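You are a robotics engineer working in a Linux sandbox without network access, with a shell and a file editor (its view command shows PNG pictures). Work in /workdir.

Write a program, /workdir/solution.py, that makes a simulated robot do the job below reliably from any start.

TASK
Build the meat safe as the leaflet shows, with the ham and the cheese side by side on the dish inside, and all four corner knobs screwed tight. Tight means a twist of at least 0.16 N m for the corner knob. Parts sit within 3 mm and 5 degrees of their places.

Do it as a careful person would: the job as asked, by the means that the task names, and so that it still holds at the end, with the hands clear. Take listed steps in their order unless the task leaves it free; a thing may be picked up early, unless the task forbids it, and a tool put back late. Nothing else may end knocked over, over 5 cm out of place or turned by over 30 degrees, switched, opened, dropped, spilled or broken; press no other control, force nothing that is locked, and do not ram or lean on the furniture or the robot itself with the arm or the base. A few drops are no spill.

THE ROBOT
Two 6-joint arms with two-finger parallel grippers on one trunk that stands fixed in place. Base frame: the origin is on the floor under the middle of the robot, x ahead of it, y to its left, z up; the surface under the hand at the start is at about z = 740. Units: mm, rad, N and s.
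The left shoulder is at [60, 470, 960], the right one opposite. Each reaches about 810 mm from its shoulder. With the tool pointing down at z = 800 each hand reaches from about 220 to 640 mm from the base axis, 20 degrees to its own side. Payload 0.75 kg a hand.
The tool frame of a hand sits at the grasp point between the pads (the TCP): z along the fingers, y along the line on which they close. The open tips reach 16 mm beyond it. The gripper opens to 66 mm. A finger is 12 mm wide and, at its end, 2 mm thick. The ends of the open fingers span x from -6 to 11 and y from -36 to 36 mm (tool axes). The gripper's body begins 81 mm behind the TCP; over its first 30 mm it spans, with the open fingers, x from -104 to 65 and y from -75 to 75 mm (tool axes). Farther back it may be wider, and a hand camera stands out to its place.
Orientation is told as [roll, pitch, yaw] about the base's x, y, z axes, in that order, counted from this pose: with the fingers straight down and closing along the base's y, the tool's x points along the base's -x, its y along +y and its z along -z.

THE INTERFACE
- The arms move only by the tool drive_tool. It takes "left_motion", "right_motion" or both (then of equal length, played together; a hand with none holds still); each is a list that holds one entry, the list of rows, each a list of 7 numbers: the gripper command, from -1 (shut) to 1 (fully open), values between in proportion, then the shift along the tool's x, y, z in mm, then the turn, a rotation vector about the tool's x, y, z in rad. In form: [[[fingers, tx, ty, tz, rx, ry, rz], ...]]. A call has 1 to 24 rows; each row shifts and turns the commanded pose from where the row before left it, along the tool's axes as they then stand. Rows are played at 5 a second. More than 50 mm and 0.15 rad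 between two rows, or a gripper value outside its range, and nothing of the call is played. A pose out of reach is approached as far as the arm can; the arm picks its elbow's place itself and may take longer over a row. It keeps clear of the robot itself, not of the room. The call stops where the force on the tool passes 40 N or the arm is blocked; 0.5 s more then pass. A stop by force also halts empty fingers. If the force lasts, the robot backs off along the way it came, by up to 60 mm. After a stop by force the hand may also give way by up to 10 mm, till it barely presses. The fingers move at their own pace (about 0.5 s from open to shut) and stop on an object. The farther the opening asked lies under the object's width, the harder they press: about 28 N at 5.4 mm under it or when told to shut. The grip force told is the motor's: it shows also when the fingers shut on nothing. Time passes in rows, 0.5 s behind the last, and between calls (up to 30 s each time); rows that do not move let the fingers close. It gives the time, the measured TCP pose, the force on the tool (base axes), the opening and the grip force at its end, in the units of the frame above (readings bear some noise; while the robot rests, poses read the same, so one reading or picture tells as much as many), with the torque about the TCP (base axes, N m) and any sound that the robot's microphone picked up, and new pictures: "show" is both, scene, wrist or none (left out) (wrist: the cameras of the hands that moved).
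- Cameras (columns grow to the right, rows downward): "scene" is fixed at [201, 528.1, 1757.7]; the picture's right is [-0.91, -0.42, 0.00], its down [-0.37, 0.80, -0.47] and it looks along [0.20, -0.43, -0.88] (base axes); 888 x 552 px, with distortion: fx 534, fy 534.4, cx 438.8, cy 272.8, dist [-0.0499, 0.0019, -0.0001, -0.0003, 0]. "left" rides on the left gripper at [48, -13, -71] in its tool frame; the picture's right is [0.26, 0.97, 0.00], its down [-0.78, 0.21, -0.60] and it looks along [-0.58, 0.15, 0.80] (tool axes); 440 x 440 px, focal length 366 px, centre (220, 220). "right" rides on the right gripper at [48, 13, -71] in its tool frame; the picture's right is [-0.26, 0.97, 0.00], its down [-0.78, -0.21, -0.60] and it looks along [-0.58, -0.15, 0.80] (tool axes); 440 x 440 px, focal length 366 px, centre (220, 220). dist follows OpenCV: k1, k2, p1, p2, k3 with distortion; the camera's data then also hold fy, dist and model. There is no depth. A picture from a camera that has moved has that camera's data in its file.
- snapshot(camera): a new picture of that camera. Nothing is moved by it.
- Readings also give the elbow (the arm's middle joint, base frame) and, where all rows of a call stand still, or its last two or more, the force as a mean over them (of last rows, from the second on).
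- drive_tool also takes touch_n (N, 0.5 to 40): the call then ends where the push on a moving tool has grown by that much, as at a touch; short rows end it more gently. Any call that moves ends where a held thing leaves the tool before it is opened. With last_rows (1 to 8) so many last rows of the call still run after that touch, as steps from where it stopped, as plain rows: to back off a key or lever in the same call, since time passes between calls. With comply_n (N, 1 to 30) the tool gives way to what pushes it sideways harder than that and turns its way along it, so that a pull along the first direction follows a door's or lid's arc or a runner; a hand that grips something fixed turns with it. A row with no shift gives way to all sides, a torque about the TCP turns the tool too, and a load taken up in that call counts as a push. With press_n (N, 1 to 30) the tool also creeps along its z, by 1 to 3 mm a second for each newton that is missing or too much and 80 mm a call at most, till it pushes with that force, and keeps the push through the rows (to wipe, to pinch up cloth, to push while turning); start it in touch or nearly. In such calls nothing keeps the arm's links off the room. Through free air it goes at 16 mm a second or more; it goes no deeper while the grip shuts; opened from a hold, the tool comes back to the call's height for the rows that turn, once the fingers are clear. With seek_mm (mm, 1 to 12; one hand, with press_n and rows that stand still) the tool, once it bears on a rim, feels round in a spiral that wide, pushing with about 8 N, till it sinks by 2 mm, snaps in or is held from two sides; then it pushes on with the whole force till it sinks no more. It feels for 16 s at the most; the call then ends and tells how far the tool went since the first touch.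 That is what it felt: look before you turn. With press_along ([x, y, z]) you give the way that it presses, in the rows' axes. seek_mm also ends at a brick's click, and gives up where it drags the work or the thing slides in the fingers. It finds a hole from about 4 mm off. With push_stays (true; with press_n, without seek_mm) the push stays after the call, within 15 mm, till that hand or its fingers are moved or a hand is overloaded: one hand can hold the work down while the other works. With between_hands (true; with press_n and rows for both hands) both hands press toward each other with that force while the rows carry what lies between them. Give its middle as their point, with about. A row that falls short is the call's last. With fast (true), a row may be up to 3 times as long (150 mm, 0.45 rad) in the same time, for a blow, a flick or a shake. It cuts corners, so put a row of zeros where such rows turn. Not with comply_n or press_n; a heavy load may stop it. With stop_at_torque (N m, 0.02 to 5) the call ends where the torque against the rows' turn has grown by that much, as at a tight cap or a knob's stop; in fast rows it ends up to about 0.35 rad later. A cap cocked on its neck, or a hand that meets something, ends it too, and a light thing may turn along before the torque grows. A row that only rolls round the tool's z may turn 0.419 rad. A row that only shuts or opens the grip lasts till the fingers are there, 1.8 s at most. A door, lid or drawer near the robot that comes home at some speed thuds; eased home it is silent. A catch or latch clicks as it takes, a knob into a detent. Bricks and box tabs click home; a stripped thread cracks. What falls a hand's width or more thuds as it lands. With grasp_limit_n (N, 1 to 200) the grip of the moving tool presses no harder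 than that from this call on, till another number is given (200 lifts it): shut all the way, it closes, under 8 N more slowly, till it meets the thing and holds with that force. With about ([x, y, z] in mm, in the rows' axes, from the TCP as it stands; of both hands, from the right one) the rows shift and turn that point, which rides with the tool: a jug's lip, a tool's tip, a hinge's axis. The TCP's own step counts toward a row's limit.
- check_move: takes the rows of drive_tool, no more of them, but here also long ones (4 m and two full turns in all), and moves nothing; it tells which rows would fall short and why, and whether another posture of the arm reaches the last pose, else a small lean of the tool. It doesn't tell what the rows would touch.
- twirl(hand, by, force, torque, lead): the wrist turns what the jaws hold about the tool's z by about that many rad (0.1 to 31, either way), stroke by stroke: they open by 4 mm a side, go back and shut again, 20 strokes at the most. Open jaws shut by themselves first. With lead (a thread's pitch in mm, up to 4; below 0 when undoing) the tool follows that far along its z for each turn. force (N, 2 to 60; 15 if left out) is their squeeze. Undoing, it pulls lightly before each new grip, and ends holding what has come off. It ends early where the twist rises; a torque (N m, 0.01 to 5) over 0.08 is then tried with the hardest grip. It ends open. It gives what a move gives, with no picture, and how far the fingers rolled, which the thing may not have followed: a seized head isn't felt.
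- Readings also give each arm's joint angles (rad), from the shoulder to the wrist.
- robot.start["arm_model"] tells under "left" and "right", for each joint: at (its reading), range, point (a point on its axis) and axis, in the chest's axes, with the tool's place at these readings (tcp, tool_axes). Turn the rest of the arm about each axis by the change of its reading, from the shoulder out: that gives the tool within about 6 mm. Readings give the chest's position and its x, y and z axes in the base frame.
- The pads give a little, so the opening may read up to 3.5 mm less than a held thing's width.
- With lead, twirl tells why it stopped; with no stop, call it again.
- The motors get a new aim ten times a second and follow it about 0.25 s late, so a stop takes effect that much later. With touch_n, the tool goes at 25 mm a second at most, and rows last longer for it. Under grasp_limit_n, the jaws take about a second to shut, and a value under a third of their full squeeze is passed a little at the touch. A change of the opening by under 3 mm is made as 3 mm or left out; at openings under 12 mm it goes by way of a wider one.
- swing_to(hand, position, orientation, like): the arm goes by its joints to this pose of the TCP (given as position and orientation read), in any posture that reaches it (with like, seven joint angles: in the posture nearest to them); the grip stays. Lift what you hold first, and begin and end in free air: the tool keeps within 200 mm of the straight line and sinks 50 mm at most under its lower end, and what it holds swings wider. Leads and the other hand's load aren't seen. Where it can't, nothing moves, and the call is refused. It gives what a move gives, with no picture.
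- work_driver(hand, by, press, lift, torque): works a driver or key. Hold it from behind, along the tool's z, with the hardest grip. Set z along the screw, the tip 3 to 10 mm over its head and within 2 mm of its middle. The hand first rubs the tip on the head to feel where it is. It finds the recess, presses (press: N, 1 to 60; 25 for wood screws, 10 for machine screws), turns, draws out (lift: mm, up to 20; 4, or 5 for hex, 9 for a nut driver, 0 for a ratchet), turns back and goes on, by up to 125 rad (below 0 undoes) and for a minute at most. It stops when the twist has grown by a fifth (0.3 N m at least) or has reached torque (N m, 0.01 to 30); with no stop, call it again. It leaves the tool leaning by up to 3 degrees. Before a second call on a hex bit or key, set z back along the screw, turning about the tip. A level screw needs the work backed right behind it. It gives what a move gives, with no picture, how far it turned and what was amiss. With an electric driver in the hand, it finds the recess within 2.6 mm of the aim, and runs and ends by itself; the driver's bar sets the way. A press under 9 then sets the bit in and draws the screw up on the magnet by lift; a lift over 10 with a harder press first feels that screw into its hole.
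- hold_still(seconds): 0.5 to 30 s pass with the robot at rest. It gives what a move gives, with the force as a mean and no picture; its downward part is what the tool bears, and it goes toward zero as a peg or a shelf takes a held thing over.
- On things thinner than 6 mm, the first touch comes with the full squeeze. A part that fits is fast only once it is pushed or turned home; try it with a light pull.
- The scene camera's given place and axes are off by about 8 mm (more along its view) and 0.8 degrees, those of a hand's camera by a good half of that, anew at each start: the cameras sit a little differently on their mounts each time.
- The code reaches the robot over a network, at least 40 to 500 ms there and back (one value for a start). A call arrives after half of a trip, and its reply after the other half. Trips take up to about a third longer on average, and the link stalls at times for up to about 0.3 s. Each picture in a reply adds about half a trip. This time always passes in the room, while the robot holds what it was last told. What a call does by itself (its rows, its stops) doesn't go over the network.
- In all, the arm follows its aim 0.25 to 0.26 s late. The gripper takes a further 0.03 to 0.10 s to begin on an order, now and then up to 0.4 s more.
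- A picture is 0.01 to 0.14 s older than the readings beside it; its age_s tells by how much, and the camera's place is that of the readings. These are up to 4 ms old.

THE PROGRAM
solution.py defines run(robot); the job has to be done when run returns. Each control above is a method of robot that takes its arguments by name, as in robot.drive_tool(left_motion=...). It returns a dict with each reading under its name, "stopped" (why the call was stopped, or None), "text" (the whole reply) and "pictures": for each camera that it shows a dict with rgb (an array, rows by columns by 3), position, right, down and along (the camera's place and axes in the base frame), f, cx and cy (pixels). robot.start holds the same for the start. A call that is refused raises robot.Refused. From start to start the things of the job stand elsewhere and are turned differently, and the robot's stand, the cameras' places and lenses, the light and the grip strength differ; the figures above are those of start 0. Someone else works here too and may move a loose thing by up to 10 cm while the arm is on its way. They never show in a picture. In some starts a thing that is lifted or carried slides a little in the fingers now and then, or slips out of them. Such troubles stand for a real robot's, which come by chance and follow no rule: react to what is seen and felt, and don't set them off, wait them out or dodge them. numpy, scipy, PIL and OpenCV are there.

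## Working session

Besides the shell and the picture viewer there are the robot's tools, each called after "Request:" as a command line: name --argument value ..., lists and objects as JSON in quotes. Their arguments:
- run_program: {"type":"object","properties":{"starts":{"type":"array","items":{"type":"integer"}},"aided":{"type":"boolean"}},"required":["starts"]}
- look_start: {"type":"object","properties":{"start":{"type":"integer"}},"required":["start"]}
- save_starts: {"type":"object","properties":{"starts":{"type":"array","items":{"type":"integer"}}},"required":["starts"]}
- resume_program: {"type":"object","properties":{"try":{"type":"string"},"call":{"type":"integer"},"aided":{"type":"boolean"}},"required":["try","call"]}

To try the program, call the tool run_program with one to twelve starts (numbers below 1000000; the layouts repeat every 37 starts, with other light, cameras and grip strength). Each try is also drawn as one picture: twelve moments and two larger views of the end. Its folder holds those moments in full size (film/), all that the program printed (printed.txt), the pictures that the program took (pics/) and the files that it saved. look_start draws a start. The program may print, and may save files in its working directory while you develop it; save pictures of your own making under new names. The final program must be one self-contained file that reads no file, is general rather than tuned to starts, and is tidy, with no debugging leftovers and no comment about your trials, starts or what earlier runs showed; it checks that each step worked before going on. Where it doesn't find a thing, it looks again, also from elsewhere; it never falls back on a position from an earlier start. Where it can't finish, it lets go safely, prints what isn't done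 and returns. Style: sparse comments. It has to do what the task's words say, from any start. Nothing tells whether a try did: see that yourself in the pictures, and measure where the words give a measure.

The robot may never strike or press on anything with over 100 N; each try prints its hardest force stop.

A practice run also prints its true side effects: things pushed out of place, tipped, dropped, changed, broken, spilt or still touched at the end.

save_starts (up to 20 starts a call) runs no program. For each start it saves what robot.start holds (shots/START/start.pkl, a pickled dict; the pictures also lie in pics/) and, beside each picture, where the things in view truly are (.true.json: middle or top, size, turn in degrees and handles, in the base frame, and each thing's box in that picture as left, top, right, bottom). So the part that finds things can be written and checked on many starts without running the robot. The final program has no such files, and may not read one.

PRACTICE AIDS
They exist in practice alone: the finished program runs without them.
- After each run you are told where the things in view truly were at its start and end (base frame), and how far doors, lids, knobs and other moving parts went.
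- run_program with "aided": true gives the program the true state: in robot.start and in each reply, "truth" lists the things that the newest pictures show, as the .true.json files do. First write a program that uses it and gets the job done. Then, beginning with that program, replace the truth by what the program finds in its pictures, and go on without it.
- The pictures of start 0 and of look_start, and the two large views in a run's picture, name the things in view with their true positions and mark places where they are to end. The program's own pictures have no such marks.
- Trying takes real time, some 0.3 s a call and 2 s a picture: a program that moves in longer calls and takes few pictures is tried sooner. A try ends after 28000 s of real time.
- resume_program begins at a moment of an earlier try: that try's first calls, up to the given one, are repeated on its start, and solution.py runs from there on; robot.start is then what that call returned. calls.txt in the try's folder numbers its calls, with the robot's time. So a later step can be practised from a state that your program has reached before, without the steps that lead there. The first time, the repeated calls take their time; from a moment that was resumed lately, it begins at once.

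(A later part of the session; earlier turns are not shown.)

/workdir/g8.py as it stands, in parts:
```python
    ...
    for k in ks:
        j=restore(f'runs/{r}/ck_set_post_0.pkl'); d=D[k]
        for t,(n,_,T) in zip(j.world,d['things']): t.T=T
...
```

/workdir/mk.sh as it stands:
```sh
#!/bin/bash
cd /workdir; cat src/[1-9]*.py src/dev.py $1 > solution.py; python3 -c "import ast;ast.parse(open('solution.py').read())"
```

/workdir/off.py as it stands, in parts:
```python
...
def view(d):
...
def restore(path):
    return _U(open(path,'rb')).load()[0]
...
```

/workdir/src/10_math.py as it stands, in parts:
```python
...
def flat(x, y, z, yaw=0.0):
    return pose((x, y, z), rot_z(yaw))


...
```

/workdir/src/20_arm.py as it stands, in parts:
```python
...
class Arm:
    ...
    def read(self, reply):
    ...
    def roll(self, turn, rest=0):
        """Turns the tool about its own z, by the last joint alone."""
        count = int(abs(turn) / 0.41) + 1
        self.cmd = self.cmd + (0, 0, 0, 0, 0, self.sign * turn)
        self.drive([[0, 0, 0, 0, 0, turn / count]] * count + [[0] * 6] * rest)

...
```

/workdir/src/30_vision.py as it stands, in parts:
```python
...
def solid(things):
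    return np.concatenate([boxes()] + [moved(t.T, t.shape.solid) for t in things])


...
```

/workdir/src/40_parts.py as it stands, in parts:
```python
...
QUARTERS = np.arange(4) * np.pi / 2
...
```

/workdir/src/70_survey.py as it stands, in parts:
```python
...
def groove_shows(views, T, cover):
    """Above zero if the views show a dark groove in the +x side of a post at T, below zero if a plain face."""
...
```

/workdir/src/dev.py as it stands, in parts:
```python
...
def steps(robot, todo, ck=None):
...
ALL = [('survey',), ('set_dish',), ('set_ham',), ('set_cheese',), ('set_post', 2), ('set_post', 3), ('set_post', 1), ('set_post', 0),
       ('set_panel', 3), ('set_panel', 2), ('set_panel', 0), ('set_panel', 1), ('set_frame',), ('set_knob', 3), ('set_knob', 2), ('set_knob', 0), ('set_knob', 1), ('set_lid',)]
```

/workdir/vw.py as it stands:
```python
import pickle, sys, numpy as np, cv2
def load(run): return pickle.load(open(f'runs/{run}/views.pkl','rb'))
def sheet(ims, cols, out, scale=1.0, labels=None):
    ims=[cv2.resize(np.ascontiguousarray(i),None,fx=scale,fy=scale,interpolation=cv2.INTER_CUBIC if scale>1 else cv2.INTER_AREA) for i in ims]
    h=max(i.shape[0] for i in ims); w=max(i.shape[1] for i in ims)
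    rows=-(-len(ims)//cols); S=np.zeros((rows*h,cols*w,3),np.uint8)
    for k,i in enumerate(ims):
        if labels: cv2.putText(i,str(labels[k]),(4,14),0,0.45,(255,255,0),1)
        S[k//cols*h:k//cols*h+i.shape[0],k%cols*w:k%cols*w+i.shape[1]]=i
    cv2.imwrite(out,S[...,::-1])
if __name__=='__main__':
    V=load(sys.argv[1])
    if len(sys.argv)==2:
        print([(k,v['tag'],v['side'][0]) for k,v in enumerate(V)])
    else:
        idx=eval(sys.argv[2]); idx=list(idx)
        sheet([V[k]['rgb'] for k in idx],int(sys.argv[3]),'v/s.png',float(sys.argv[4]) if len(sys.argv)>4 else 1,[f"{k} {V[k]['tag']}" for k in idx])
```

Request:
run_program --starts '[248,249,250,251,252,253,254,255,256,257]'

```text
start 248: the program ran to its end; ended at 2756 s after 1374 calls; force stops 0; side effects: none; picture: runs/052_start248/film.png
truly, at the start (base frame, mm): safe base middle [379.0, 90.0, 754.0], turned -86.0 degrees; larder dish middle [560.0, 118.0, 749.0], turned -90.0 degrees; piece of ham middle [577.0, -83.0, 759.0], turned -164.0 degrees; small cheese middle [697.0, -140.0, 758.0], turned 162.0 degrees; corner post middle [308.0, 257.0, 829.0], turned -90.0 degrees; corner post middle [368.0, 257.0, 829.0], turned -180.0 degrees; corner post middle [428.0, 257.0, 829.0], turned -90.0 degrees; corner post middle [488.0, 258.0, 829.0], turned 0.0 degrees; long mesh panel middle [440.0, 507.0, 810.0], turned -7.0 degrees; short mesh panel middle [434.0, 460.0, 810.0], turned -7.0 degrees; long mesh panel middle [428.0, 412.0, 810.0], turned -7.0 degrees; short mesh panel middle [422.0, 365.0, 810.0], turned -7.0 degrees; top frame middle [405.0, -171.0, 746.0], turned -93.0 degrees; mesh lid middle [749.0, -307.0, 759.0], turned 4.0 degrees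; corner knob middle [380.0, -339.0, 750.0], turned -85.0 degrees; corner knob middle [304.0, -430.0, 750.0], turned -53.0 degrees
truly, at the end (base frame, mm): safe base middle [379.0, 90.0, 754.0], turned -87.0 degrees; larder dish middle [378.0, 90.0, 774.0], turned -87.0 degrees; piece of ham middle [378.0, 122.0, 788.0], turned 93.0 degrees; corner post middle [301.0, 183.0, 834.0], turned -89.0 degrees; corner post middle [313.0, -11.0, 834.0], turned 0.0 degrees; corner post middle [457.0, -3.0, 834.0], turned 90.0 degrees; corner post middle [446.0, 191.0, 834.0], turned -179.0 degrees; long mesh panel middle [307.0, 86.0, 831.0], turned -86.0 degrees; short mesh panel middle [385.0, -7.0, 831.0], turned -176.0 degrees; long mesh panel middle [451.0, 94.0, 831.0], turned -86.0 degrees; short mesh panel middle [374.0, 187.0, 831.0], turned -176.0 degrees; top frame middle [380.0, 90.0, 900.0], turned 94.0 degrees; mesh lid middle [381.0, 90.0, 918.0], turned 94.0 degrees; corner knob middle [457.0, -3.0, 916.0], turned 157.0 degrees; corner knob middle [313.0, -11.0, 916.0], turned 79.0 degrees; corner knob middle [301.0, 183.0, 917.0], turned -48.0 degrees
The meat safe is built.

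start 249: the program ran to its end; ended at 2214 s after 1416 calls; force stops 0; side effects: none; picture: runs/052_start249/film.png
truly, at the start (base frame, mm): safe base middle [404.0, 55.0, 754.0], turned -92.0 degrees; larder dish middle [587.0, 83.0, 749.0], turned -103.0 degrees; piece of ham middle [580.0, -77.0, 759.0], turned 129.0 degrees; small cheese middle [551.0, -247.0, 758.0], turned -145.0 degrees; corner post middle [358.0, 250.0, 829.0], turned -85.0 degrees; corner post middle [418.0, 255.0, 829.0], turned -175.0 degrees; corner post middle [477.0, 260.0, 829.0], turned -85.0 degrees; corner post middle [537.0, 264.0, 829.0], turned 5.0 degrees; long mesh panel middle [459.0, 481.0, 810.0], turned 25.0 degrees; short mesh panel middle [480.0, 438.0, 810.0], turned 25.0 degrees; long mesh panel middle [500.0, 394.0, 810.0], turned 25.0 degrees; short mesh panel middle [521.0, 351.0, 810.0], turned 25.0 degrees; top frame middle [391.0, -215.0, 746.0], turned -88.0 degrees; mesh lid middle [708.0, -304.0, 759.0], turned 159.0 degrees; corner knob middle [315.0, -379.0, 750.0], turned -49.0 degrees; corner knob middle [301.0, -458.0, 750.0], turned 132.0 degrees
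truly, at the end (base frame, mm): safe base middle [404.0, 56.0, 754.0], turned -91.0 degrees; larder dish middle [404.0, 56.0, 774.0], turned -92.0 degrees; piece of ham middle [406.0, 90.0, 788.0], turned -92.0 degrees; small cheese middle [403.0, 21.0, 787.0], turned -127.0 degrees; corner post middle [478.0, 151.0, 834.0], turned 176.0 degrees; corner post middle [335.0, 154.0, 834.0], turned -93.0 degrees; corner post middle [473.0, -43.0, 834.0], turned 88.0 degrees; corner post middle [329.0, -39.0, 834.0], turned -4.0 degrees; long mesh panel middle [332.0, 58.0, 831.0], turned -91.0 degrees; short mesh panel middle [406.0, 153.0, 831.0], turned 179.0 degrees; long mesh panel middle [476.0, 54.0, 831.0], turned -91.0 degrees; short mesh panel middle [402.0, -42.0, 831.0], turned 179.0 degrees; top frame middle [405.0, 56.0, 900.0], turned 89.0 degrees; mesh lid middle [406.0, 57.0, 918.0], turned -91.0 degrees; corner knob middle [335.0, 154.0, 917.0], turned 123.0 degrees; corner knob middle [329.0, -39.0, 917.0], turned 175.0 degrees
The meat safe is built.

start 250: the program ran to its end; ended at 2374 s after 1351 calls; force stops 0; side effects: none; picture: runs/052_start250/film.png
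truly, at the start (base frame, mm): safe base middle [357.0, 50.0, 754.0], turned -85.0 degrees; larder dish middle [577.0, 77.0, 749.0], turned -68.0 degrees; piece of ham middle [617.0, -75.0, 759.0], turned 150.0 degrees; small cheese middle [614.0, -211.0, 758.0], turned 94.0 degrees; corner post middle [344.0, 221.0, 829.0], turned -87.0 degrees; corner post middle [404.0, 224.0, 829.0], turned -177.0 degrees; corner post middle [464.0, 228.0, 829.0], turned -87.0 degrees; corner post middle [524.0, 232.0, 829.0], turned 3.0 degrees; long mesh panel middle [427.0, 492.0, 810.0], turned 24.0 degrees; short mesh panel middle [446.0, 448.0, 810.0], turned 24.0 degrees; long mesh panel middle [465.0, 404.0, 810.0], turned 24.0 degrees; short mesh panel middle [484.0, 360.0, 810.0], turned 24.0 degrees; top frame middle [416.0, -221.0, 746.0], turned -98.0 degrees; mesh lid middle [611.0, -471.0, 759.0], turned 5.0 degrees; corner knob middle [391.0, -397.0, 750.0], turned 28.0 degrees; corner knob middle [390.0, -546.0, 750.0], turned -98.0 degrees
truly, at the end (base frame, mm): safe base middle [357.0, 50.0, 754.0], turned -85.0 degrees; larder dish middle [356.0, 51.0, 774.0], turned -85.0 degrees; piece of ham middle [353.0, 86.0, 788.0], turned 96.0 degrees; corner post middle [276.0, 140.0, 834.0], turned -88.0 degrees; corner post middle [420.0, 154.0, 834.0], turned -177.0 degrees; corner post middle [438.0, -40.0, 834.0], turned 93.0 degrees; corner post middle [294.0, -53.0, 834.0], turned 2.0 degrees; long mesh panel middle [285.0, 44.0, 831.0], turned -85.0 degrees; short mesh panel middle [348.0, 147.0, 831.0], turned -175.0 degrees; long mesh panel middle [429.0, 57.0, 831.0], turned -85.0 degrees; short mesh panel middle [366.0, -46.0, 831.0], turned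 -175.0 degrees; top frame middle [358.0, 51.0, 900.0], turned 95.0 degrees; mesh lid middle [359.0, 52.0, 918.0], turned 95.0 degrees; corner knob middle [438.0, -40.0, 916.0], turned -74.0 degrees; corner knob middle [294.0, -53.0, 916.0], turned -38.0 degrees; corner knob middle [276.0, 140.0, 916.0], turned -120.0 degrees
The meat safe is built.

start 251: the program ran to its end; ended at 2363 s after 1362 calls; force stops 0; side effects: none; picture: runs/052_start251/film.png
truly, at the start (base frame, mm): safe base middle [460.0, -110.0, 754.0], turned -92.0 degrees; larder dish middle [649.0, -49.0, 749.0], turned -79.0 degrees; piece of ham middle [660.0, -200.0, 759.0], turned 119.0 degrees; small cheese middle [598.0, -289.0, 758.0], turned -104.0 degrees; corner post middle [404.0, 103.0, 829.0], turned -93.0 degrees; corner post middle [464.0, 99.0, 829.0], turned 177.0 degrees; corner post middle [523.0, 96.0, 829.0], turned -93.0 degrees; corner post middle [583.0, 92.0, 829.0], turned -3.0 degrees; long mesh panel middle [507.0, 327.0, 810.0], turned 24.0 degrees; short mesh panel middle [526.0, 284.0, 810.0], turned 24.0 degrees; long mesh panel middle [546.0, 240.0, 810.0], turned 24.0 degrees; short mesh panel middle [566.0, 196.0, 810.0], turned 24.0 degrees; top frame middle [433.0, -377.0, 746.0], turned -87.0 degrees; mesh lid middle [729.0, -437.0, 759.0], turned -160.0 degrees; corner knob middle [425.0, -578.0, 750.0], turned 34.0 degrees; corner knob middle [550.0, -579.0, 750.0], turned 116.0 degrees
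truly, at the end (base frame, mm): safe base middle [459.0, -111.0, 754.0], turned -92.0 degrees; larder dish middle [459.0, -111.0, 774.0], turned -92.0 degrees; piece of ham middle [462.0, -75.0, 788.0], turned 87.0 degrees; small cheese middle [458.0, -146.0, 787.0], turned 16.0 degrees; corner post middle [535.0, -16.0, 834.0], turned 175.0 degrees; corner post middle [528.0, -210.0, 834.0], turned 85.0 degrees; corner post middle [384.0, -205.0, 834.0], turned -5.0 degrees; corner post middle [392.0, -10.0, 834.0], turned -92.0 degrees; long mesh panel middle [388.0, -107.0, 831.0], turned -92.0 degrees; short mesh panel middle [464.0, -13.0, 831.0], turned -2.0 degrees; long mesh panel middle [531.0, -113.0, 831.0], turned -92.0 degrees; short mesh panel middle [457.0, -207.0, 831.0], turned 178.0 degrees; top frame middle [460.0, -110.0, 900.0], turned 88.0 degrees; mesh lid middle [460.0, -110.0, 918.0], turned -92.0 degrees; corner knob middle [384.0, -205.0, 916.0], turned 105.0 degrees; corner knob middle [528.0, -210.0, 916.0], turned -42.0 degrees
The meat safe is built.

start 252: the program ran to its end; ended at 3058 s after 1999 calls; force stops 0; side effects: none; picture: runs/052_start252/film.png
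truly, at the start (base frame, mm): safe base middle [360.0, -40.0, 754.0], turned -87.0 degrees; larder dish middle [551.0, -44.0, 749.0], turned 104.0 degrees; piece of ham middle [486.0, -219.0, 759.0], turned -113.0 degrees; small cheese middle [516.0, -320.0, 758.0], turned -67.0 degrees; corner post middle [278.0, 120.0, 829.0], turned -89.0 degrees; corner post middle [338.0, 121.0, 829.0], turned -179.0 degrees; corner post middle [398.0, 122.0, 829.0], turned -89.0 degrees; corner post middle [458.0, 122.0, 829.0], turned 1.0 degrees; long mesh panel middle [368.0, 343.0, 810.0], turned 28.0 degrees; short mesh panel middle [390.0, 301.0, 810.0], turned 28.0 degrees; long mesh panel middle [413.0, 258.0, 810.0], turned 28.0 degrees; short mesh panel middle [435.0, 216.0, 810.0], turned 28.0 degrees; top frame middle [320.0, -311.0, 746.0], turned -91.0 degrees; mesh lid middle [615.0, -464.0, 759.0], turned -21.0 degrees; corner knob middle [285.0, -520.0, 750.0], turned 117.0 degrees; corner knob middle [380.0, -563.0, 750.0], turned 26.0 degrees
truly, at the end (base frame, mm): safe base middle [360.0, -40.0, 754.0], turned -87.0 degrees; larder dish middle [360.0, -40.0, 774.0], turned 93.0 degrees; piece of ham middle [359.0, -3.0, 788.0], turned -87.0 degrees; small cheese middle [362.0, -75.0, 787.0], turned 136.0 degrees; corner post middle [427.0, 60.0, 834.0], turned -87.0 degrees; corner post middle [437.0, -133.0, 834.0], turned 93.0 degrees; corner post middle [283.0, 53.0, 834.0], turned -87.0 degrees; corner post middle [293.0, -141.0, 834.0], turned 3.0 degrees; long mesh panel middle [368.0, 343.0, 810.0], turned 28.0 degrees; short mesh panel middle [389.0, 300.0, 810.0], turned 28.0 degrees; long mesh panel middle [432.0, -38.0, 831.0], turned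 -87.0 degrees; short mesh panel middle [365.0, -137.0, 831.0], turned -177.0 degrees; top frame middle [320.0, -311.0, 746.0], turned -91.0 degrees; mesh lid middle [615.0, -464.0, 759.0], turned -21.0 degrees; corner knob middle [285.0, -520.0, 750.0], turned 117.0 degrees; corner knob middle [380.0, -563.0, 750.0], turned 26.0 degrees
Stopped because the panel does not go in. Not done: the left panel, the near panel, the top frame, the far left knob, the far right knob, the near left knob, the near right knob, the lid.

start 253: the program ran to its end; ended at 2842 s after 1499 calls; force stops 0; side effects: none; picture: runs/052_start253/film.png
truly, at the start (base frame, mm): safe base middle [461.0, 71.0, 754.0], turned -90.0 degrees; larder dish middle [628.0, 100.0, 749.0], turned -92.0 degrees; piece of ham middle [687.0, -108.0, 759.0], turned 6.0 degrees; small cheese middle [642.0, -210.0, 758.0], turned -1.0 degrees; corner post middle [385.0, 228.0, 829.0], turned -90.0 degrees; corner post middle [445.0, 228.0, 829.0], turned -180.0 degrees; corner post middle [505.0, 228.0, 829.0], turned -90.0 degrees; corner post middle [565.0, 228.0, 829.0], turned 0.0 degrees; long mesh panel middle [544.0, 443.0, 810.0], turned 26.0 degrees; short mesh panel middle [565.0, 400.0, 810.0], turned 26.0 degrees; long mesh panel middle [586.0, 357.0, 810.0], turned 26.0 degrees; short mesh panel middle [608.0, 314.0, 810.0], turned 26.0 degrees; top frame middle [452.0, -210.0, 746.0], turned -76.0 degrees; mesh lid middle [688.0, -418.0, 759.0], turned 115.0 degrees; corner knob middle [357.0, -400.0, 750.0], turned 134.0 degrees; corner knob middle [464.0, -374.0, 750.0], turned -69.0 degrees
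truly, at the end (base frame, mm): safe base middle [461.0, 71.0, 754.0], turned -90.0 degrees; larder dish middle [460.0, 72.0, 774.0], turned -90.0 degrees; piece of ham middle [460.0, 105.0, 788.0], turned -90.0 degrees; small cheese middle [460.0, 36.0, 787.0], turned 27.0 degrees; corner post middle [532.0, -26.0, 834.0], turned 88.0 degrees; corner post middle [389.0, 168.0, 834.0], turned -91.0 degrees; corner post middle [389.0, -26.0, 834.0], turned -3.0 degrees; long mesh panel middle [389.0, 72.0, 831.0], turned -90.0 degrees; short mesh panel middle [461.0, 168.0, 831.0], turned 0.0 degrees; long mesh panel middle [533.0, 72.0, 831.0], turned -90.0 degrees; short mesh panel middle [461.0, -26.0, 831.0], turned -180.0 degrees; top frame middle [461.0, 71.0, 900.0], turned -90.0 degrees; mesh lid middle [462.0, 71.0, 918.0], turned 90.0 degrees; corner knob middle [389.0, -26.0, 917.0], turned 21.0 degrees; corner knob middle [390.0, 168.0, 917.0], turned -89.0 degrees; corner knob middle [532.0, -26.0, 916.0], turned 28.0 degrees
The meat safe is built.

start 254: the program ran to its end; ended at 2988 s after 1346 calls; force stops 0; side effects: none; picture: runs/052_start254/film.png
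truly, at the start (base frame, mm): safe base middle [431.0, 19.0, 754.0], turned -91.0 degrees; larder dish middle [595.0, 52.0, 749.0], turned -91.0 degrees; piece of ham middle [616.0, -166.0, 759.0], turned 17.0 degrees; small cheese middle [640.0, -293.0, 758.0], turned 141.0 degrees; corner post middle [385.0, 178.0, 829.0], turned -90.0 degrees; corner post middle [445.0, 178.0, 829.0], turned -180.0 degrees; corner post middle [505.0, 178.0, 829.0], turned -90.0 degrees; corner post middle [565.0, 178.0, 829.0], turned 0.0 degrees; long mesh panel middle [568.0, 396.0, 810.0], turned -17.0 degrees; short mesh panel middle [554.0, 350.0, 810.0], turned -17.0 degrees; long mesh panel middle [541.0, 304.0, 810.0], turned -17.0 degrees; short mesh panel middle [527.0, 258.0, 810.0], turned -17.0 degrees; top frame middle [430.0, -270.0, 746.0], turned -94.0 degrees; mesh lid middle [751.0, -441.0, 759.0], turned -99.0 degrees; corner knob middle [438.0, -528.0, 750.0], turned 15.0 degrees; corner knob middle [496.0, -434.0, 750.0], turned 33.0 degrees
truly, at the end (base frame, mm): safe base middle [431.0, 18.0, 754.0], turned -91.0 degrees; larder dish middle [430.0, 19.0, 774.0], turned -91.0 degrees; piece of ham middle [433.0, 54.0, 788.0], turned -91.0 degrees; small cheese middle [430.0, -16.0, 787.0], turned -160.0 degrees; corner post middle [500.0, -80.0, 834.0], turned 86.0 degrees; corner post middle [505.0, 114.0, 834.0], turned 176.0 degrees; corner post middle [361.0, 117.0, 834.0], turned -94.0 degrees; corner post middle [357.0, -77.0, 834.0], turned -4.0 degrees; long mesh panel middle [503.0, 17.0, 831.0], turned -91.0 degrees; short mesh panel middle [434.0, 115.0, 831.0], turned -1.0 degrees; long mesh panel middle [359.0, 20.0, 831.0], turned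 -91.0 degrees; short mesh panel middle [428.0, -79.0, 831.0], turned 179.0 degrees; top frame middle [431.0, 18.0, 900.0], turned 89.0 degrees; mesh lid middle [431.0, 18.0, 918.0], turned -91.0 degrees; corner knob middle [361.0, 116.0, 916.0], turned -25.0 degrees; corner knob middle [357.0, -77.0, 916.0], turned 71.0 degrees
The meat safe is built.

start 255: the program ran to its end; ended at 2449 s after 1336 calls; force stops 0; side effects: none; picture: runs/052_start255/film.png
truly, at the start (base frame, mm): safe base middle [391.0, -44.0, 754.0], turned -93.0 degrees; larder dish middle [589.0, 2.0, 749.0], turned -86.0 degrees; piece of ham middle [528.0, -258.0, 759.0], turned 89.0 degrees; small cheese middle [613.0, -341.0, 758.0], turned -178.0 degrees; corner post middle [324.0, 129.0, 829.0], turned -92.0 degrees; corner post middle [384.0, 127.0, 829.0], turned 178.0 degrees; corner post middle [444.0, 124.0, 829.0], turned -92.0 degrees; corner post middle [504.0, 122.0, 829.0], turned -2.0 degrees; long mesh panel middle [466.0, 352.0, 810.0], turned -4.0 degrees; short mesh panel middle [463.0, 304.0, 810.0], turned -4.0 degrees; long mesh panel middle [459.0, 256.0, 810.0], turned -4.0 degrees; short mesh panel middle [455.0, 208.0, 810.0], turned -4.0 degrees; top frame middle [363.0, -312.0, 746.0], turned -92.0 degrees; mesh lid middle [592.0, -496.0, 759.0], turned 89.0 degrees; corner knob middle [425.0, -489.0, 750.0], turned 153.0 degrees; corner knob middle [360.0, -602.0, 750.0], turned 154.0 degrees
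truly, at the end (base frame, mm): safe base middle [390.0, -44.0, 754.0], turned -93.0 degrees; larder dish middle [390.0, -44.0, 774.0], turned -93.0 degrees; piece of ham middle [394.0, -10.0, 788.0], turned 86.0 degrees; corner post middle [468.0, 49.0, 834.0], turned 174.0 degrees; corner post middle [456.0, -145.0, 834.0], turned 84.0 degrees; corner post middle [325.0, 57.0, 834.0], turned -96.0 degrees; corner post middle [313.0, -136.0, 834.0], turned -6.0 degrees; long mesh panel middle [318.0, -39.0, 831.0], turned 87.0 degrees; short mesh panel middle [397.0, 53.0, 831.0], turned -3.0 degrees; long mesh panel middle [462.0, -48.0, 831.0], turned -93.0 degrees; short mesh panel middle [385.0, -141.0, 831.0], turned 177.0 degrees; top frame middle [391.0, -43.0, 900.0], turned 87.0 degrees; mesh lid middle [392.0, -43.0, 918.0], turned 86.0 degrees; corner knob middle [468.0, 49.0, 916.0], turned -110.0 degrees; corner knob middle [313.0, -136.0, 916.0], turned -147.0 degrees; corner knob middle [325.0, 57.0, 916.0], turned -60.0 degrees
The meat safe is built.

start 256: the program ran to its end; ended at 2703 s after 1620 calls; force stops 0; side effects: none; picture: runs/052_start256/film.png
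truly, at the start (base frame, mm): safe base middle [453.0, -98.0, 754.0], turned -87.0 degrees; larder dish middle [628.0, -115.0, 749.0], turned -94.0 degrees; piece of ham middle [577.0, -351.0, 759.0], turned -168.0 degrees; small cheese middle [724.0, -398.0, 758.0], turned -91.0 degrees; corner post middle [376.0, 80.0, 829.0], turned -95.0 degrees; corner post middle [436.0, 75.0, 829.0], turned 175.0 degrees; corner post middle [496.0, 69.0, 829.0], turned -95.0 degrees; corner post middle [556.0, 64.0, 829.0], turned -5.0 degrees; long mesh panel middle [478.0, 313.0, 810.0], turned -7.0 degrees; short mesh panel middle [473.0, 265.0, 810.0], turned -7.0 degrees; long mesh panel middle [467.0, 217.0, 810.0], turned -7.0 degrees; short mesh panel middle [462.0, 170.0, 810.0], turned -7.0 degrees; top frame middle [424.0, -363.0, 746.0], turned -93.0 degrees; mesh lid middle [723.0, -579.0, 759.0], turned 137.0 degrees; corner knob middle [487.0, -534.0, 750.0], turned -93.0 degrees; corner knob middle [341.0, -576.0, 750.0], turned -73.0 degrees
truly, at the end (base frame, mm): safe base middle [452.0, -99.0, 754.0], turned -87.0 degrees; larder dish middle [452.0, -100.0, 774.0], turned 94.0 degrees; piece of ham middle [449.0, -65.0, 788.0], turned 93.0 degrees; corner post middle [518.0, 1.0, 834.0], turned -179.0 degrees; corner post middle [529.0, -193.0, 834.0], turned 92.0 degrees; corner post middle [386.0, -200.0, 834.0], turned 1.0 degrees; corner post middle [375.0, -6.0, 834.0], turned -89.0 degrees; long mesh panel middle [380.0, -103.0, 831.0], turned -87.0 degrees; short mesh panel middle [447.0, -2.0, 831.0], turned 3.0 degrees; long mesh panel middle [524.0, -95.0, 831.0], turned -87.0 degrees; short mesh panel middle [457.0, -196.0, 831.0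], turned -177.0 degrees; top frame middle [452.0, -100.0, 900.0], turned 93.0 degrees; mesh lid middle [452.0, -99.0, 918.0], turned -87.0 degrees; corner knob middle [518.0, 1.0, 916.0], turned -80.0 degrees; corner knob middle [386.0, -199.0, 917.0], turned 39.0 degrees; corner knob middle [529.0, -193.0, 916.0], turned 145.0 degrees
The meat safe is built.

start 257: the program ran to its end; ended at 2727 s after 1417 calls; force stops 0; side effects: none; picture: runs/052_start257/film.png
truly, at the start (base frame, mm): safe base middle [402.0, 15.0, 754.0], turned -88.0 degrees; larder dish middle [599.0, 58.0, 749.0], turned -95.0 degrees; piece of ham middle [634.0, -139.0, 759.0], turned -142.0 degrees; small cheese middle [553.0, -269.0, 758.0], turned -144.0 degrees; corner post middle [307.0, 194.0, 829.0], turned -95.0 degrees; corner post middle [367.0, 189.0, 829.0], turned 175.0 degrees; corner post middle [427.0, 184.0, 829.0], turned -95.0 degrees; corner post middle [486.0, 179.0, 829.0], turned -5.0 degrees; long mesh panel middle [475.0, 434.0, 810.0], turned -18.0 degrees; short mesh panel middle [460.0, 388.0, 810.0], turned -18.0 degrees; long mesh panel middle [445.0, 342.0, 810.0], turned -18.0 degrees; short mesh panel middle [431.0, 297.0, 810.0], turned -18.0 degrees; top frame middle [397.0, -263.0, 746.0], turned -96.0 degrees; mesh lid middle [740.0, -346.0, 759.0], turned -86.0 degrees; corner knob middle [276.0, -482.0, 750.0], turned 74.0 degrees; corner knob middle [428.0, -475.0, 750.0], turned -65.0 degrees
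truly, at the end (base frame, mm): safe base middle [403.0, 16.0, 754.0], turned -88.0 degrees; larder dish middle [402.0, 16.0, 774.0], turned -88.0 degrees; piece of ham middle [402.0, 51.0, 788.0], turned -88.0 degrees; small cheese middle [403.0, -19.0, 787.0], turned -134.0 degrees; corner post middle [471.0, 115.0, 834.0], turned 179.0 degrees; corner post middle [478.0, -79.0, 834.0], turned 89.0 degrees; corner post middle [328.0, 110.0, 834.0], turned -91.0 degrees; corner post middle [334.0, -84.0, 834.0], turned -1.0 degrees; long mesh panel middle [475.0, 18.0, 831.0], turned -88.0 degrees; short mesh panel middle [400.0, 113.0, 831.0], turned 2.0 degrees; long mesh panel middle [331.0, 14.0, 831.0], turned -88.0 degrees; short mesh panel middle [406.0, -81.0, 831.0], turned -178.0 degrees; top frame middle [402.0, 16.0, 900.0], turned 92.0 degrees; mesh lid middle [403.0, 16.0, 918.0], turned -88.0 degrees; corner knob middle [335.0, -84.0, 917.0], turned -104.0 degrees; corner knob middle [328.0, 110.0, 917.0], turned -148.0 degrees
The meat safe is built.
```

```bash
cd /workdir; ls runs/052_start252 | head; ls runs/052_start252/pics | wc -l; ls runs/052_start252/pics | head -8; head -c 1500 runs/052_start252/calls.txt; cat runs/052_start252/pics/$(ls runs/052_start252/pics | grep json | sed -n 10p); cat off.py; grep -h "^orient" runs/051_start*/log.txt | tr '\n' ' ' | cut -c1-2500
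```

```text
calls.txt
film
film.png
pics
printed.txt
solution.py
848
000_left.json
000_left.png
000_right.json
000_right.png
000_scene.json
000_scene.png
006_left.json
006_left.png
1 7.0 s swing_to
2 8.5 s swing_to
3 13.4 s drive_tool
4 13.5 s snapshot
5 17.3 s drive_tool
6 22.5 s drive_tool
7 22.6 s snapshot
8 28.4 s drive_tool
9 29.2 s drive_tool
10 29.2 s snapshot
11 33.0 s drive_tool
12 33.1 s snapshot
13 37.5 s drive_tool
14 37.6 s snapshot
15 43.3 s drive_tool
16 43.4 s snapshot
17 47.3 s drive_tool
18 47.3 s snapshot
19 51.4 s drive_tool
20 51.5 s snapshot
21 55.5 s drive_tool
22 55.5 s snapshot
23 59.4 s drive_tool
24 59.5 s snapshot
25 64.8 s drive_tool
26 64.8 s snapshot
27 70.4 s drive_tool
28 76.0 s drive_tool
29 80.8 s drive_tool
30 80.9 s snapshot
31 87.5 s drive_tool
32 89.1 s drive_tool
33 89.2 s snapshot
34 95.6 s drive_tool
35 95.7 s snapshot
36 99.7 s drive_tool
37 99.7 s snapshot
38 105.0 s drive_tool
39 105.1 s snapshot
40 111.3 s drive_tool
41 112.2 s drive_tool
42 112.3 s snapshot
43 116.8 s drive_tool
44 116.9 s snapshot
45 122.8 s drive_tool
46 124.0 s drive_tool
47 124.0 s snapshot
48 128.3 s drive_tool
49 128.4 s snapshot
50 134.1 s drive_tool
51 134.2 s snapshot
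52 138.7 s drive_tool
53 138.8 s snapshot
54 143.7 s drive_tool
55 143.8 s snapshot
56 151.5 s drive_tool
57 151.6 s snapshot
58 156.4 s drive_tool
59 156.5 s snapshot
60 161.9 s drive_tool
61 162.0 s snapshot
62 166.2 s drive_tool
63 166.2 s snapshot
64 170.5 s drive_tool
65 170.6 s snapshot
66 174.1 s drive_tool
67 174.2 s snapshot
68 180.0 s drive_tool
69 180.1 s snapshot
70 185.5 s drive_tool
71 191.0 s drive_tool
72 192.4 s drive_tool
73 192.5 s snapshot
74 197.4{"position": [259.0, 52.7, 1100.6], "right": [-0.3401, 0.8895, -0.3051], "down": [0.8364, 0.4344, 0.3342], "along": [0.4298, -0.1416, -0.8917], "f": 365.5, "cx": 220.0, "cy": 220.0, "age_s": 0.032}# offline helpers: loads src and wraps saved views
import glob, pickle, sys, numpy as np, cv2
from vw import sheet, load
for f in sorted(glob.glob('src/[1-8]*.py')): exec(compile(open(f).read(), f, 'exec'))
np.set_printoptions(suppress=True, precision=2, linewidth=170)
def view(d):
    v = View.__new__(View)
    v.rgb, v.q, v.T, v.d = d['rgb'], d['q'], d['T'].copy(), d
    v.f, v.centre, v.size = 365.5, np.array([219.5, 219.5]), np.array([440, 440])
    v.image = cv2.GaussianBlur(v.rgb.astype(np.float32), (0, 0), 0.7)
    v.blockers = d.get('blockers', boxes()); v.carried = {}
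    T, w = d['hands'][0 if d['side'] == 'left' else 1]
    v.free = np.ones(v.rgb.shape[:2], np.uint8)
    for side in (-1, 1):
        cv2.fillConvexPoly(v.free, cv2.convexHull(v.project(apply(T, (FINGER_OUTLINE + (0, w / 2, 0)) * (1, side, 1)))[0].astype(np.int32)), 0)
    return v
def views(run): return [view(d) for d in load(run)]
def draw(v, things, world=None, scale=2, crop=None, mask=False, T=None):
    im = cv2.resize(v.rgb, None, fx=scale, fy=scale, interpolation=cv2.INTER_CUBIC)
    if mask:
        for c in cv2.findContours(cv2.resize(1 - v.free, None, fx=scale, fy=scale), cv2.RETR_LIST, cv2.CHAIN_APPROX_SIMPLE)[0]: cv2.polylines(im, [c], True, (255, 0, 255), 1)
    for t in things:
        if t.T is None: continue
        p, uv, n, w = outline(v, t, t.T, v.T if T is None else T, np.concatenate([opaque(things if world is None else world), v.blockers]))
        for u, ok in zip(uv, v.shows(uv)):
            if ok: cv2.circle(im, tuple(np.round(((u + 0.5) * scale - 0.5) * 16).astype(int)), 14, (0, 255, 255), -1, cv2.LINE_AA, 4)
    if crop is not None:
        x, y, w, h = crop; im = im[int(y * scale):int((y + h) * scale), int(x * scale):int((x + w) * scale)]
    return np.ascontiguousarray(im)
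def around(v, p, half):
    u = v.project(np.array(p, float))[0]
    x, y = np.clip(u - half, 0, 440 - 2 * half).astype(int)
    return (x, y, 2 * half, 2 * half)
def show(T): return f"{T[:3,3].round(1)} yaw {np.degrees(yaw_of(T)):.1f} lean {np.degrees(lean_of(T)):.1f}"
def tri(obs):
    A = np.zeros((3, 3)); b = np.zeros(3)
    for v, uv in obs:
        d = v.T[:3, :3] @ np.r_[(np.array(uv) - v.centre) / v.f, 1]; d /= norm(d)
        P = np.eye(3) - np.outer(d, d); A += P; b += P @ v.T[:3, 3]
    return np.linalg.solve(A, b)
def tr(v, name): return [t for t in v.d['truth'] if name in t['name']]
class FakeRobot:
    def __init__(self, s): self.start = pickle.load(open(f'shots/{s}/start.pkl', 'rb'))
def rigfor(s): return Rig(FakeRobot(s))
def attach(rig, V):
    for v in V:
        v.arm = rig.left if v.d['side'] == 'left' else rig.right
        v.T = v.arm.tool(v.q) @ v.arm.mount
exec(open('src/dev.py').read().split('class _P')[1].join(['class _P','']).split('def save')[0])
LAST={}; CALLS=[0]
def restore(path):
    return _U(open(path,'rb')).load()[0]
note=print
def deg(T): return untwist(T) * (1, 1, 1, 57.3, 57.3, 57.3)
orient [-6.1 -5.5  3.  27.1] orient [-15.7   9.   18.  -31.7] orient [  9.    7.  -11.1 -26.7] orient [ 0.   0.  12.  -9.4] orient [13.  -2.6 -1.2 10. ] orient [-16.   -8.8  12.   19.4] orient [  6.   -7.2 -23.   24. ] orient [  0.    6.   -8.5 -13.6] orient [-7.1 -9.9  0.  18. ] orient [-7.1 -9.9  0.  19. ] orient [ -7.1 -14.5   0.   19. ] orient [ -7.8 -20.4   0.   19. ] orient [-36.   36.   18.  -11.1] orient [ 24.   27.  -15.   -8.8] orient [ 0.  11.5  8.  -6.3] orient [-1.2 11.5  8.  -6.3] orient [ 13.  -10.9   0.   18. ] orient [ -8.7 -18.   16.   18. ] orient [  6.  -14.5 -20.9  18. ] orient [  0.    3.  -11.5 -15.6] orient [ 7.  -7.3  0.  16. ] orient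 [ 7.  -7.3  0.  16. ] orient [16.  -7.5  0.  16. ] orient [-10.  -16.   26.7  18. ] orient [  9.  -18.  -23.3  18. ] orient [  0.   13.1  -8.7 -10.9] orient [ 1.  -7.1 -1.5  3. ] orient [  1.  -14.   -5.2   3. ] orient [ 10.  -16.5  -5.2   3. ] orient [-10.5 -26.9  27.   16. ] orient [  9.  -17.5 -14.   18. ] orient [  0.   23.   -5.9 -13.4] orient [  9.   32.   -5.9 -13.4] orient [-0.8 -0.7  0.  19.5] orient [-0.8 -0.7  0.  21.5] orient [-9.2 -8.   0.  21.5] orient [-16.   15.    6.  -24.3] orient [ 15.    9.  -20.5 -26.3] orient [ 0.   9.  18.  -4.3] orient [-3.8 -6.2  0.  25. ] orient [-3.8 -6.2  0.  25. ] orient [-3.8 -6.2  0.  34. ] orient [-3.6 -6.2  0.  43. ] orient [-28.2   9.   17.  -35.2] orient [ 11.    9.  -28.  -35.5] orient [ 0.   6.  20.  -6.6] orient [13.  -0.7 -2.8 15. ] orient [-14.5  -8.7   3.   18. ] orient [  0.   -8.3 -10.   18. ] orient [  0.    4.  -10.7  -3.2] orient [  0.    4.  -11.8  -3.2] orient [  0.   13.  -11.8  -3.2] orient [12. -3.  0.  9.] orient [-26.4 -26.9   9.   18. ] orient [ 16.7 -20.2 -15.7  18. ] orient [ 0.  26.   0.9 -6. ] orient [ 9.  35.   0.9 -6. ] orient [11.  -8.1  0.  13. ] orient [ -4.  -17.7   9.   16. ] orient [  9.  -15.3 -12.9  13. ] orient [ 9.  18.  -9.1  0. ] orient [-1.8 -8.9  0.   7. ] orient [ -1.8 -14.    0.    7. ] orient [ -1.8 -14.    0.    7. ] orient [ -4.2 -19.3   0.    7. ] orient [-21.9  34.   35.  -13.8] orient [  9.   19.  -25.9 -16.6] orient [ 0.  11.  25.  -6.6] 
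```

View /workdir/runs/052_start252/film.png

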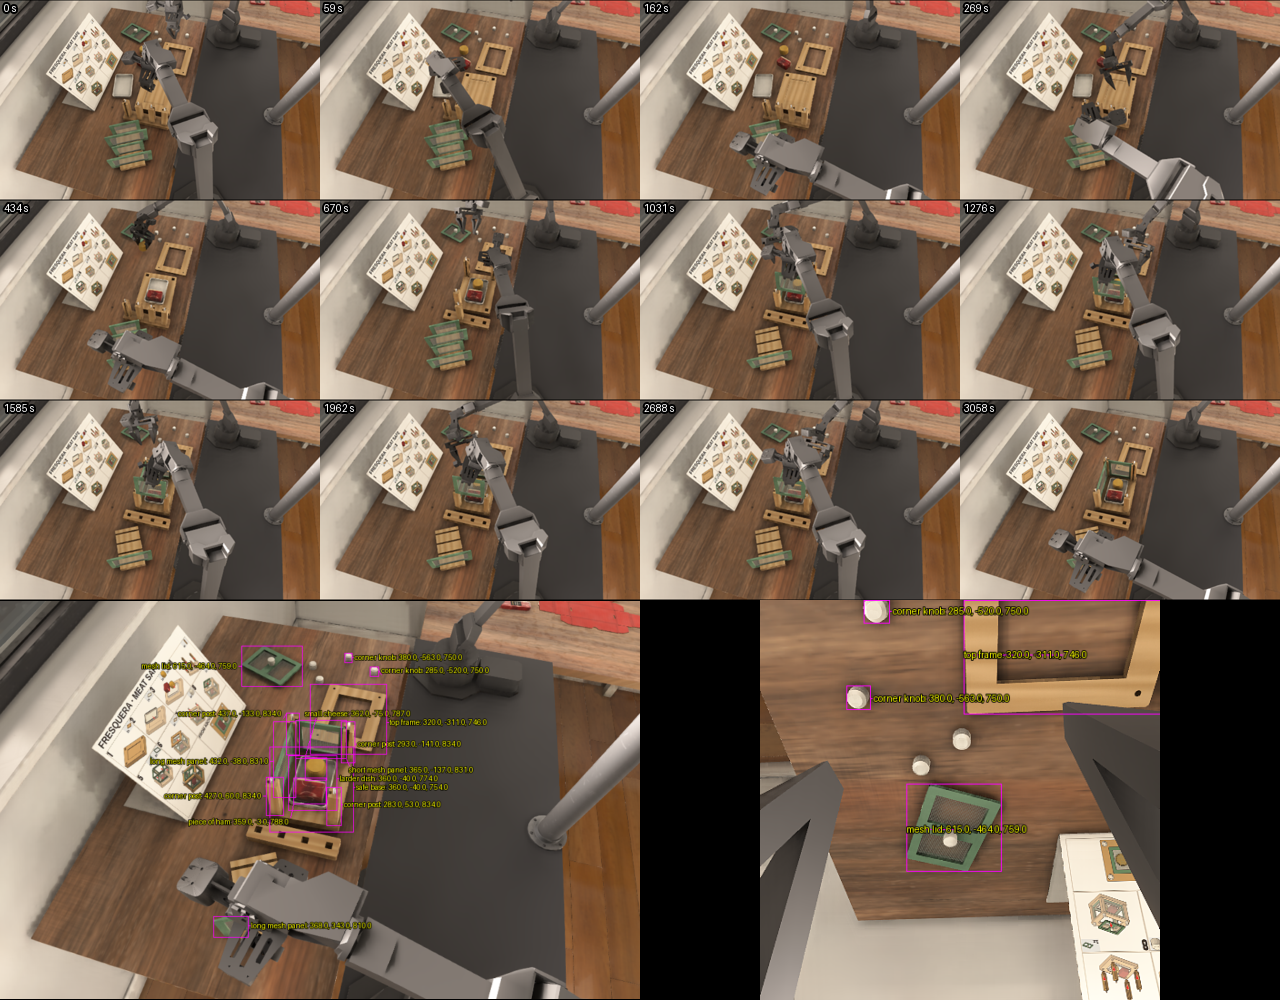

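```bash
cd /workdir && cat > exp22.py <<'E'

def run(robot):
    steps(robot, ALL[:1])
E
./mk.sh exp22.py; cat vw.py | head -30; cat > k1.py <<'E'
from off import *
import re
def ev(vs, T, cover): return np.array([groove_shows(vs, T @ flat(0, 0, 0, a), cover) for a in QUARTERS])
def margin(s):
    p = s + np.roll(s, -1); return p[0] - p[1:].max()
out = []
for r in sorted(sum([glob.glob(f'runs/{x}_start*') for x in sys.argv[1:]], [])):
    L = open(r + '/log.txt').read()
    if 'CHECKPOINT set_post_0' not in L: continue
    D = load(r[5:]); j = restore(f'{r}/ck_set_post_0.pkl')
    for c in (2, 3, 1, 0):
        blk = L[:L.index(f'CHECKPOINT set_post_{c}')]; blk = blk[blk.rindex('PLAN post'):]
        G = [eval(x) for x in re.findall(r'study post (\[[\d, ]+\])', blk)]
        idx = j.world.index(j.corners[c])
        def one(k):
            for t, (n, _, T) in zip(j.world, D[k]['things']): t.T = T
            post = j.world[idx]
            return ev([view(D[k])], post.T, solid(t for t in j.world if t is not post))
        last = sum(one(k) for k in G[-1]); seated = sum(one(k) for k in sorted(set(G[-1] + G[-3])))
        allv = sum(one(k) for k in sorted(set(sum(G, []))))
        print(r[5:], c, last.round(), round(margin(last)), seated.round(), round(margin(seated)), allv.round(), round(margin(allv)), flush=True)
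    del D
E
timeout 500 python3 k1.py 051
```

```text
import pickle, sys, numpy as np, cv2
def load(run): return pickle.load(open(f'runs/{run}/views.pkl','rb'))
def sheet(ims, cols, out, scale=1.0, labels=None):
    ims=[cv2.resize(np.ascontiguousarray(i),None,fx=scale,fy=scale,interpolation=cv2.INTER_CUBIC if scale>1 else cv2.INTER_AREA) for i in ims]
    h=max(i.shape[0] for i in ims); w=max(i.shape[1] for i in ims)
    rows=-(-len(ims)//cols); S=np.zeros((rows*h,cols*w,3),np.uint8)
    for k,i in enumerate(ims):
        if labels: cv2.putText(i,str(labels[k]),(4,14),0,0.45,(255,255,0),1)
        S[k//cols*h:k//cols*h+i.shape[0],k%cols*w:k%cols*w+i.shape[1]]=i
    cv2.imwrite(out,S[...,::-1])
if __name__=='__main__':
    V=load(sys.argv[1])
    if len(sys.argv)==2:
        print([(k,v['tag'],v['side'][0]) for k,v in enumerate(V)])
    else:
        idx=eval(sys.argv[2]); idx=list(idx)
        sheet([V[k]['rgb'] for k in idx],int(sys.argv[3]),'v/s.png',float(sys.argv[4]) if len(sys.argv)>4 else 1,[f"{k} {V[k]['tag']}" for k in idx])
051_start236 2 [ 9. 11.  0.  0.] 9 [15. 21.  0.  0.] 15 [34. 43.  0.  0.] 34
051_start236 3 [ 6.  9. -2.  0.] 8 [10. 15. -7.  0.] 15 [ 28.  27. -15.   0.] 27
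051_start236 1 [ 9.  4.  0. -4.] 8 [15.  7.  0. -6.] 13 [ 21.  13.   0. -12.] 21
051_start236 0 [ 9.  0. -8.  0.] 0 [ 18.   0. -14.   0.] 0 [ 36.   6. -27.   0.] 6
051_start237 2 [ 3.  9. -3.  0.] 6 [ 6. 15. -7.  0.] 13 [ 12.  16. -22.   0.] 16
051_start237 3 [ 7.  9. -1.  0.] 8 [13. 15. -2.  0.] 15 [35. 27. -2.  0.] 27
051_start237 1 [ 9.  0.  0. -9.] 9 [ 15.   0.   0. -21.] 15 [ 27.   0.   0. -61.] 27
051_start237 0 [ 9.  0. -3. -5.] 5 [ 18.   0.  -6. -10.] 10 [ 36.   6. -13. -13.] 19
051_start238 2 [ 9.  9. -1.  0.] 9 [17. 16. -3.  0.] 16 [ 64.  31. -15.  -6.] 37
051_start238 3 [18.  9.  0.  0.] 9 [34. 15.  0.  0.] 15 [66. 27.  0.  0.] 27
051_start238 1 [ 9.  6.  0. -3.] 9 [15. 10.  0. -8.] 15 [ 21.  18.   0. -11.] 21
051_start238 0 [ 9.  0. -7. -9.] 9 [ 18.   0. -13. -15.] 15 [ 36.   0. -25. -21.] 21
051_start239 2 [ 3.  9. -3.  0.] 6 [ 5. 16. -8.  0.] 13 [  9.  17. -15.   0.] 17
051_start239 3 [16.  9.  0.  0.] 9 [32. 15.  0.  0.] 15 [62. 27.  0.  0.] 27
051_start239 1 [ 0.  0. -9. -9.] 9 [  0.   0. -22. -15.] 15 [ -6.   0. -40. -27.] 27
051_start239 0 [ 9.  6. -3.  0.] 6 [18. 12. -4.  0.] 12 [36. 18. -7.  0.] 18
051_start240 2 [13.  5.  0.  0.] 5 [26. 10.  0.  0.] 10 [50. 17.  0.  0.] 17
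051_start240 3 [ 0.  2. -9. -9.] 9 [  0.   4. -15. -18.] 15 [  7.  10. -27. -45.] 34
051_start240 1 [-9.  9. -7.  0.] -2 [ -4.  15. -14.   0.] 10 [ -3.  27. -26.   0.] 23
051_start240 0 [ 9.  9. -5.  0.] 9 [18. 15. -8.  0.] 15 [ 36.  21. -15.  -2.] 23
051_start241 2 [ 9. 13.  0.  0.] 9 [15. 24.  0.  0.] 15 [27. 38.  0.  0.] 27
051_start241 3 [15.  9.  0.  0.] 9 [23. 15.  0.  0.] 15 [143.  85.   0.   0.] 85
051_start241 1 [ 9.  5.  0. -4.] 9 [15.  9.  0. -8.] 15 [ 27.  21.   0. -18.] 27
051_start241 0 [ 9.  0. -7.  0.] 0 [ 18.   0. -13.   0.] 0 [ 36.   0. -26.   0.] 0
051_start242 2 [9. 6. 0. 0.] 6 [15. 10.  0.  0.] 10 [39. 39.  0.  0.] 39
051_start242 3 [16.  9.  0.  0.] 9 [30. 15.  0.  0.] 15 [99. 55.  0.  0.] 55
051_start242 1 [ 9.  3.  0. -2.] 5 [15.  6.  0. -5.] 11 [ 39.  21.   0. -28.] 39
051_start242 0 [ 9.  0. -4. -9.] 9 [ 18.   0. -10. -15.] 15 [ 36.   6. -22. -21.] 27
051_start243 2 [ 3.  0. -5. -9.] 8 [  6.   0. -11. -15.] 15 [ 12.   0. -22. -21.] 21
051_start243 3 [ 0.  9. -4. -6.] 4 [  0.  18.  -8. -10.] 8 [  6.  36. -11. -18.] 17
051_start243 1 [ 0.  0. -4. -3.] 3 [ 0.  0. -5. -7.] 5 [  6.   0. -11. -18.] 17
051_start243 0 [ 9.  9. -7.  0.] 9 [ 18.  15. -14.   0.] 15 [ 45.  27. -37.  -2.] 29
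051_start244 2 [ 0.  0. -5. -8.] 5 [  0.   0.  -9. -17.] 9 [  0.   0. -15. -26.] 15
051_start244 3 [9. 9. 0. 0.] 9 [16. 15.  0.  0.] 15 [37. 27.  0.  0.] 27
051_start244 1 [  0.   0.  -6. -18.] 6 [  0.   0. -10. -34.] 10 [  6.   0. -14. -66.] 20
051_start244 0 [ 9.  9. -3.  0.] 9 [18. 15. -7.  0.] 15 [ 36.  27. -16.   0.] 27
051_start245 2 [ 5.  9. -7.  0.] 9 [  8.  15. -14.   0.] 15 [ 19.  27. -35.   0.] 27
051_start245 3 [ 0. 18.  0.  0.] 0 [ 0. 34.  0.  0.] 0 [ 6. 66.  0.  0.] 6
051_start245 1 [ 0.  0. -8. -5.] 5 [  0.   0. -14. -10.] 10 [  0.   0. -26. -37.] 26
051_start245 0 [ 9.  9.  0. -9.] 9 [ 15.  17.   0. -17.] 15 [ 27.  35.   0. -33.] 27
051_start246 2 [9. 3. 0. 0.] 3 [15.  6.  0.  0.] 6 [27. 20.  0.  0.] 20
051_start246 3 [ 6.  9. -4.  0.] 9 [11. 15. -8.  0.] 15 [ 29.  27. -17.   0.] 27
051_start246 1 [ 7.  5.  0. -4.] 7 [13.  9.  0. -8.] 13 [ 19.  18.   0. -13.] 19
051_start246 0 [ 9.  9. -7.  0.] 9 [ 18.  16. -14.   0.] 16 [ 45.  34. -34.   0.] 34
051_start247 2 [9. 3. 0. 0.] 3 [15.  6.  0.  0.] 6 [27. 19.  0.  0.] 19
051_start247 3 [ 0.  9.  0. -7.] 0 [  0.  18.   0. -13.] 0 [  6.  36.   0. -27.] 6
051_start247 1 [ 9.  4.  0. -3.] 7 [15.  7.  0. -7.] 14 [ 21.  13.   0. -12.] 21
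051_start247 0 [ 9.  0. -6. -1.] 1 [ 18.   0. -11.  -1.] 1 [ 36.   6. -18.  -1.] 7
```

Request:
run_program --starts '[252]'

```text
start 252: the program ran to its end; ended at 293 s after 105 calls; force stops 0; side effects: none; picture: runs/053_start252/film.png
truly, at the start (base frame, mm): safe base middle [360.0, -40.0, 754.0], turned -87.0 degrees; larder dish middle [551.0, -44.0, 749.0], turned 104.0 degrees; piece of ham middle [486.0, -219.0, 759.0], turned -113.0 degrees; small cheese middle [516.0, -320.0, 758.0], turned -67.0 degrees; corner post middle [278.0, 120.0, 829.0], turned -89.0 degrees; corner post middle [338.0, 121.0, 829.0], turned -179.0 degrees; corner post middle [398.0, 122.0, 829.0], turned -89.0 degrees; corner post middle [458.0, 122.0, 829.0], turned 1.0 degrees; long mesh panel middle [368.0, 343.0, 810.0], turned 28.0 degrees; short mesh panel middle [390.0, 301.0, 810.0], turned 28.0 degrees; long mesh panel middle [413.0, 258.0, 810.0], turned 28.0 degrees; short mesh panel middle [435.0, 216.0, 810.0], turned 28.0 degrees; top frame middle [320.0, -311.0, 746.0], turned -91.0 degrees; mesh lid middle [615.0, -464.0, 759.0], turned -21.0 degrees; corner knob middle [285.0, -520.0, 750.0], turned 117.0 degrees; corner knob middle [380.0, -563.0, 750.0], turned 26.0 degrees
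truly, at the end (base frame, mm): safe base middle [360.0, -40.0, 754.0], turned -87.0 degrees; larder dish middle [551.0, -44.0, 749.0], turned 104.0 degrees; piece of ham middle [486.0, -219.0, 759.0], turned -113.0 degrees; small cheese middle [516.0, -320.0, 758.0], turned -67.0 degrees; corner post middle [278.0, 120.0, 829.0], turned -89.0 degrees; corner post middle [338.0, 121.0, 829.0], turned -179.0 degrees; corner post middle [398.0, 122.0, 829.0], turned -89.0 degrees; corner post middle [458.0, 122.0, 829.0], turned 1.0 degrees; long mesh panel middle [368.0, 343.0, 810.0], turned 28.0 degrees; long mesh panel middle [413.0, 258.0, 810.0], turned 28.0 degrees; short mesh panel middle [435.0, 216.0, 810.0], turned 28.0 degrees; top frame middle [320.0, -311.0, 746.0], turned -91.0 degrees; mesh lid middle [615.0, -464.0, 759.0], turned -21.0 degrees; corner knob middle [285.0, -520.0, 750.0], turned 117.0 degrees; corner knob middle [380.0, -563.0, 750.0], turned 26.0 degrees; corner knob middle [446.0, -436.0, 750.0], turned -123.0 degrees
DONE calls 105
```

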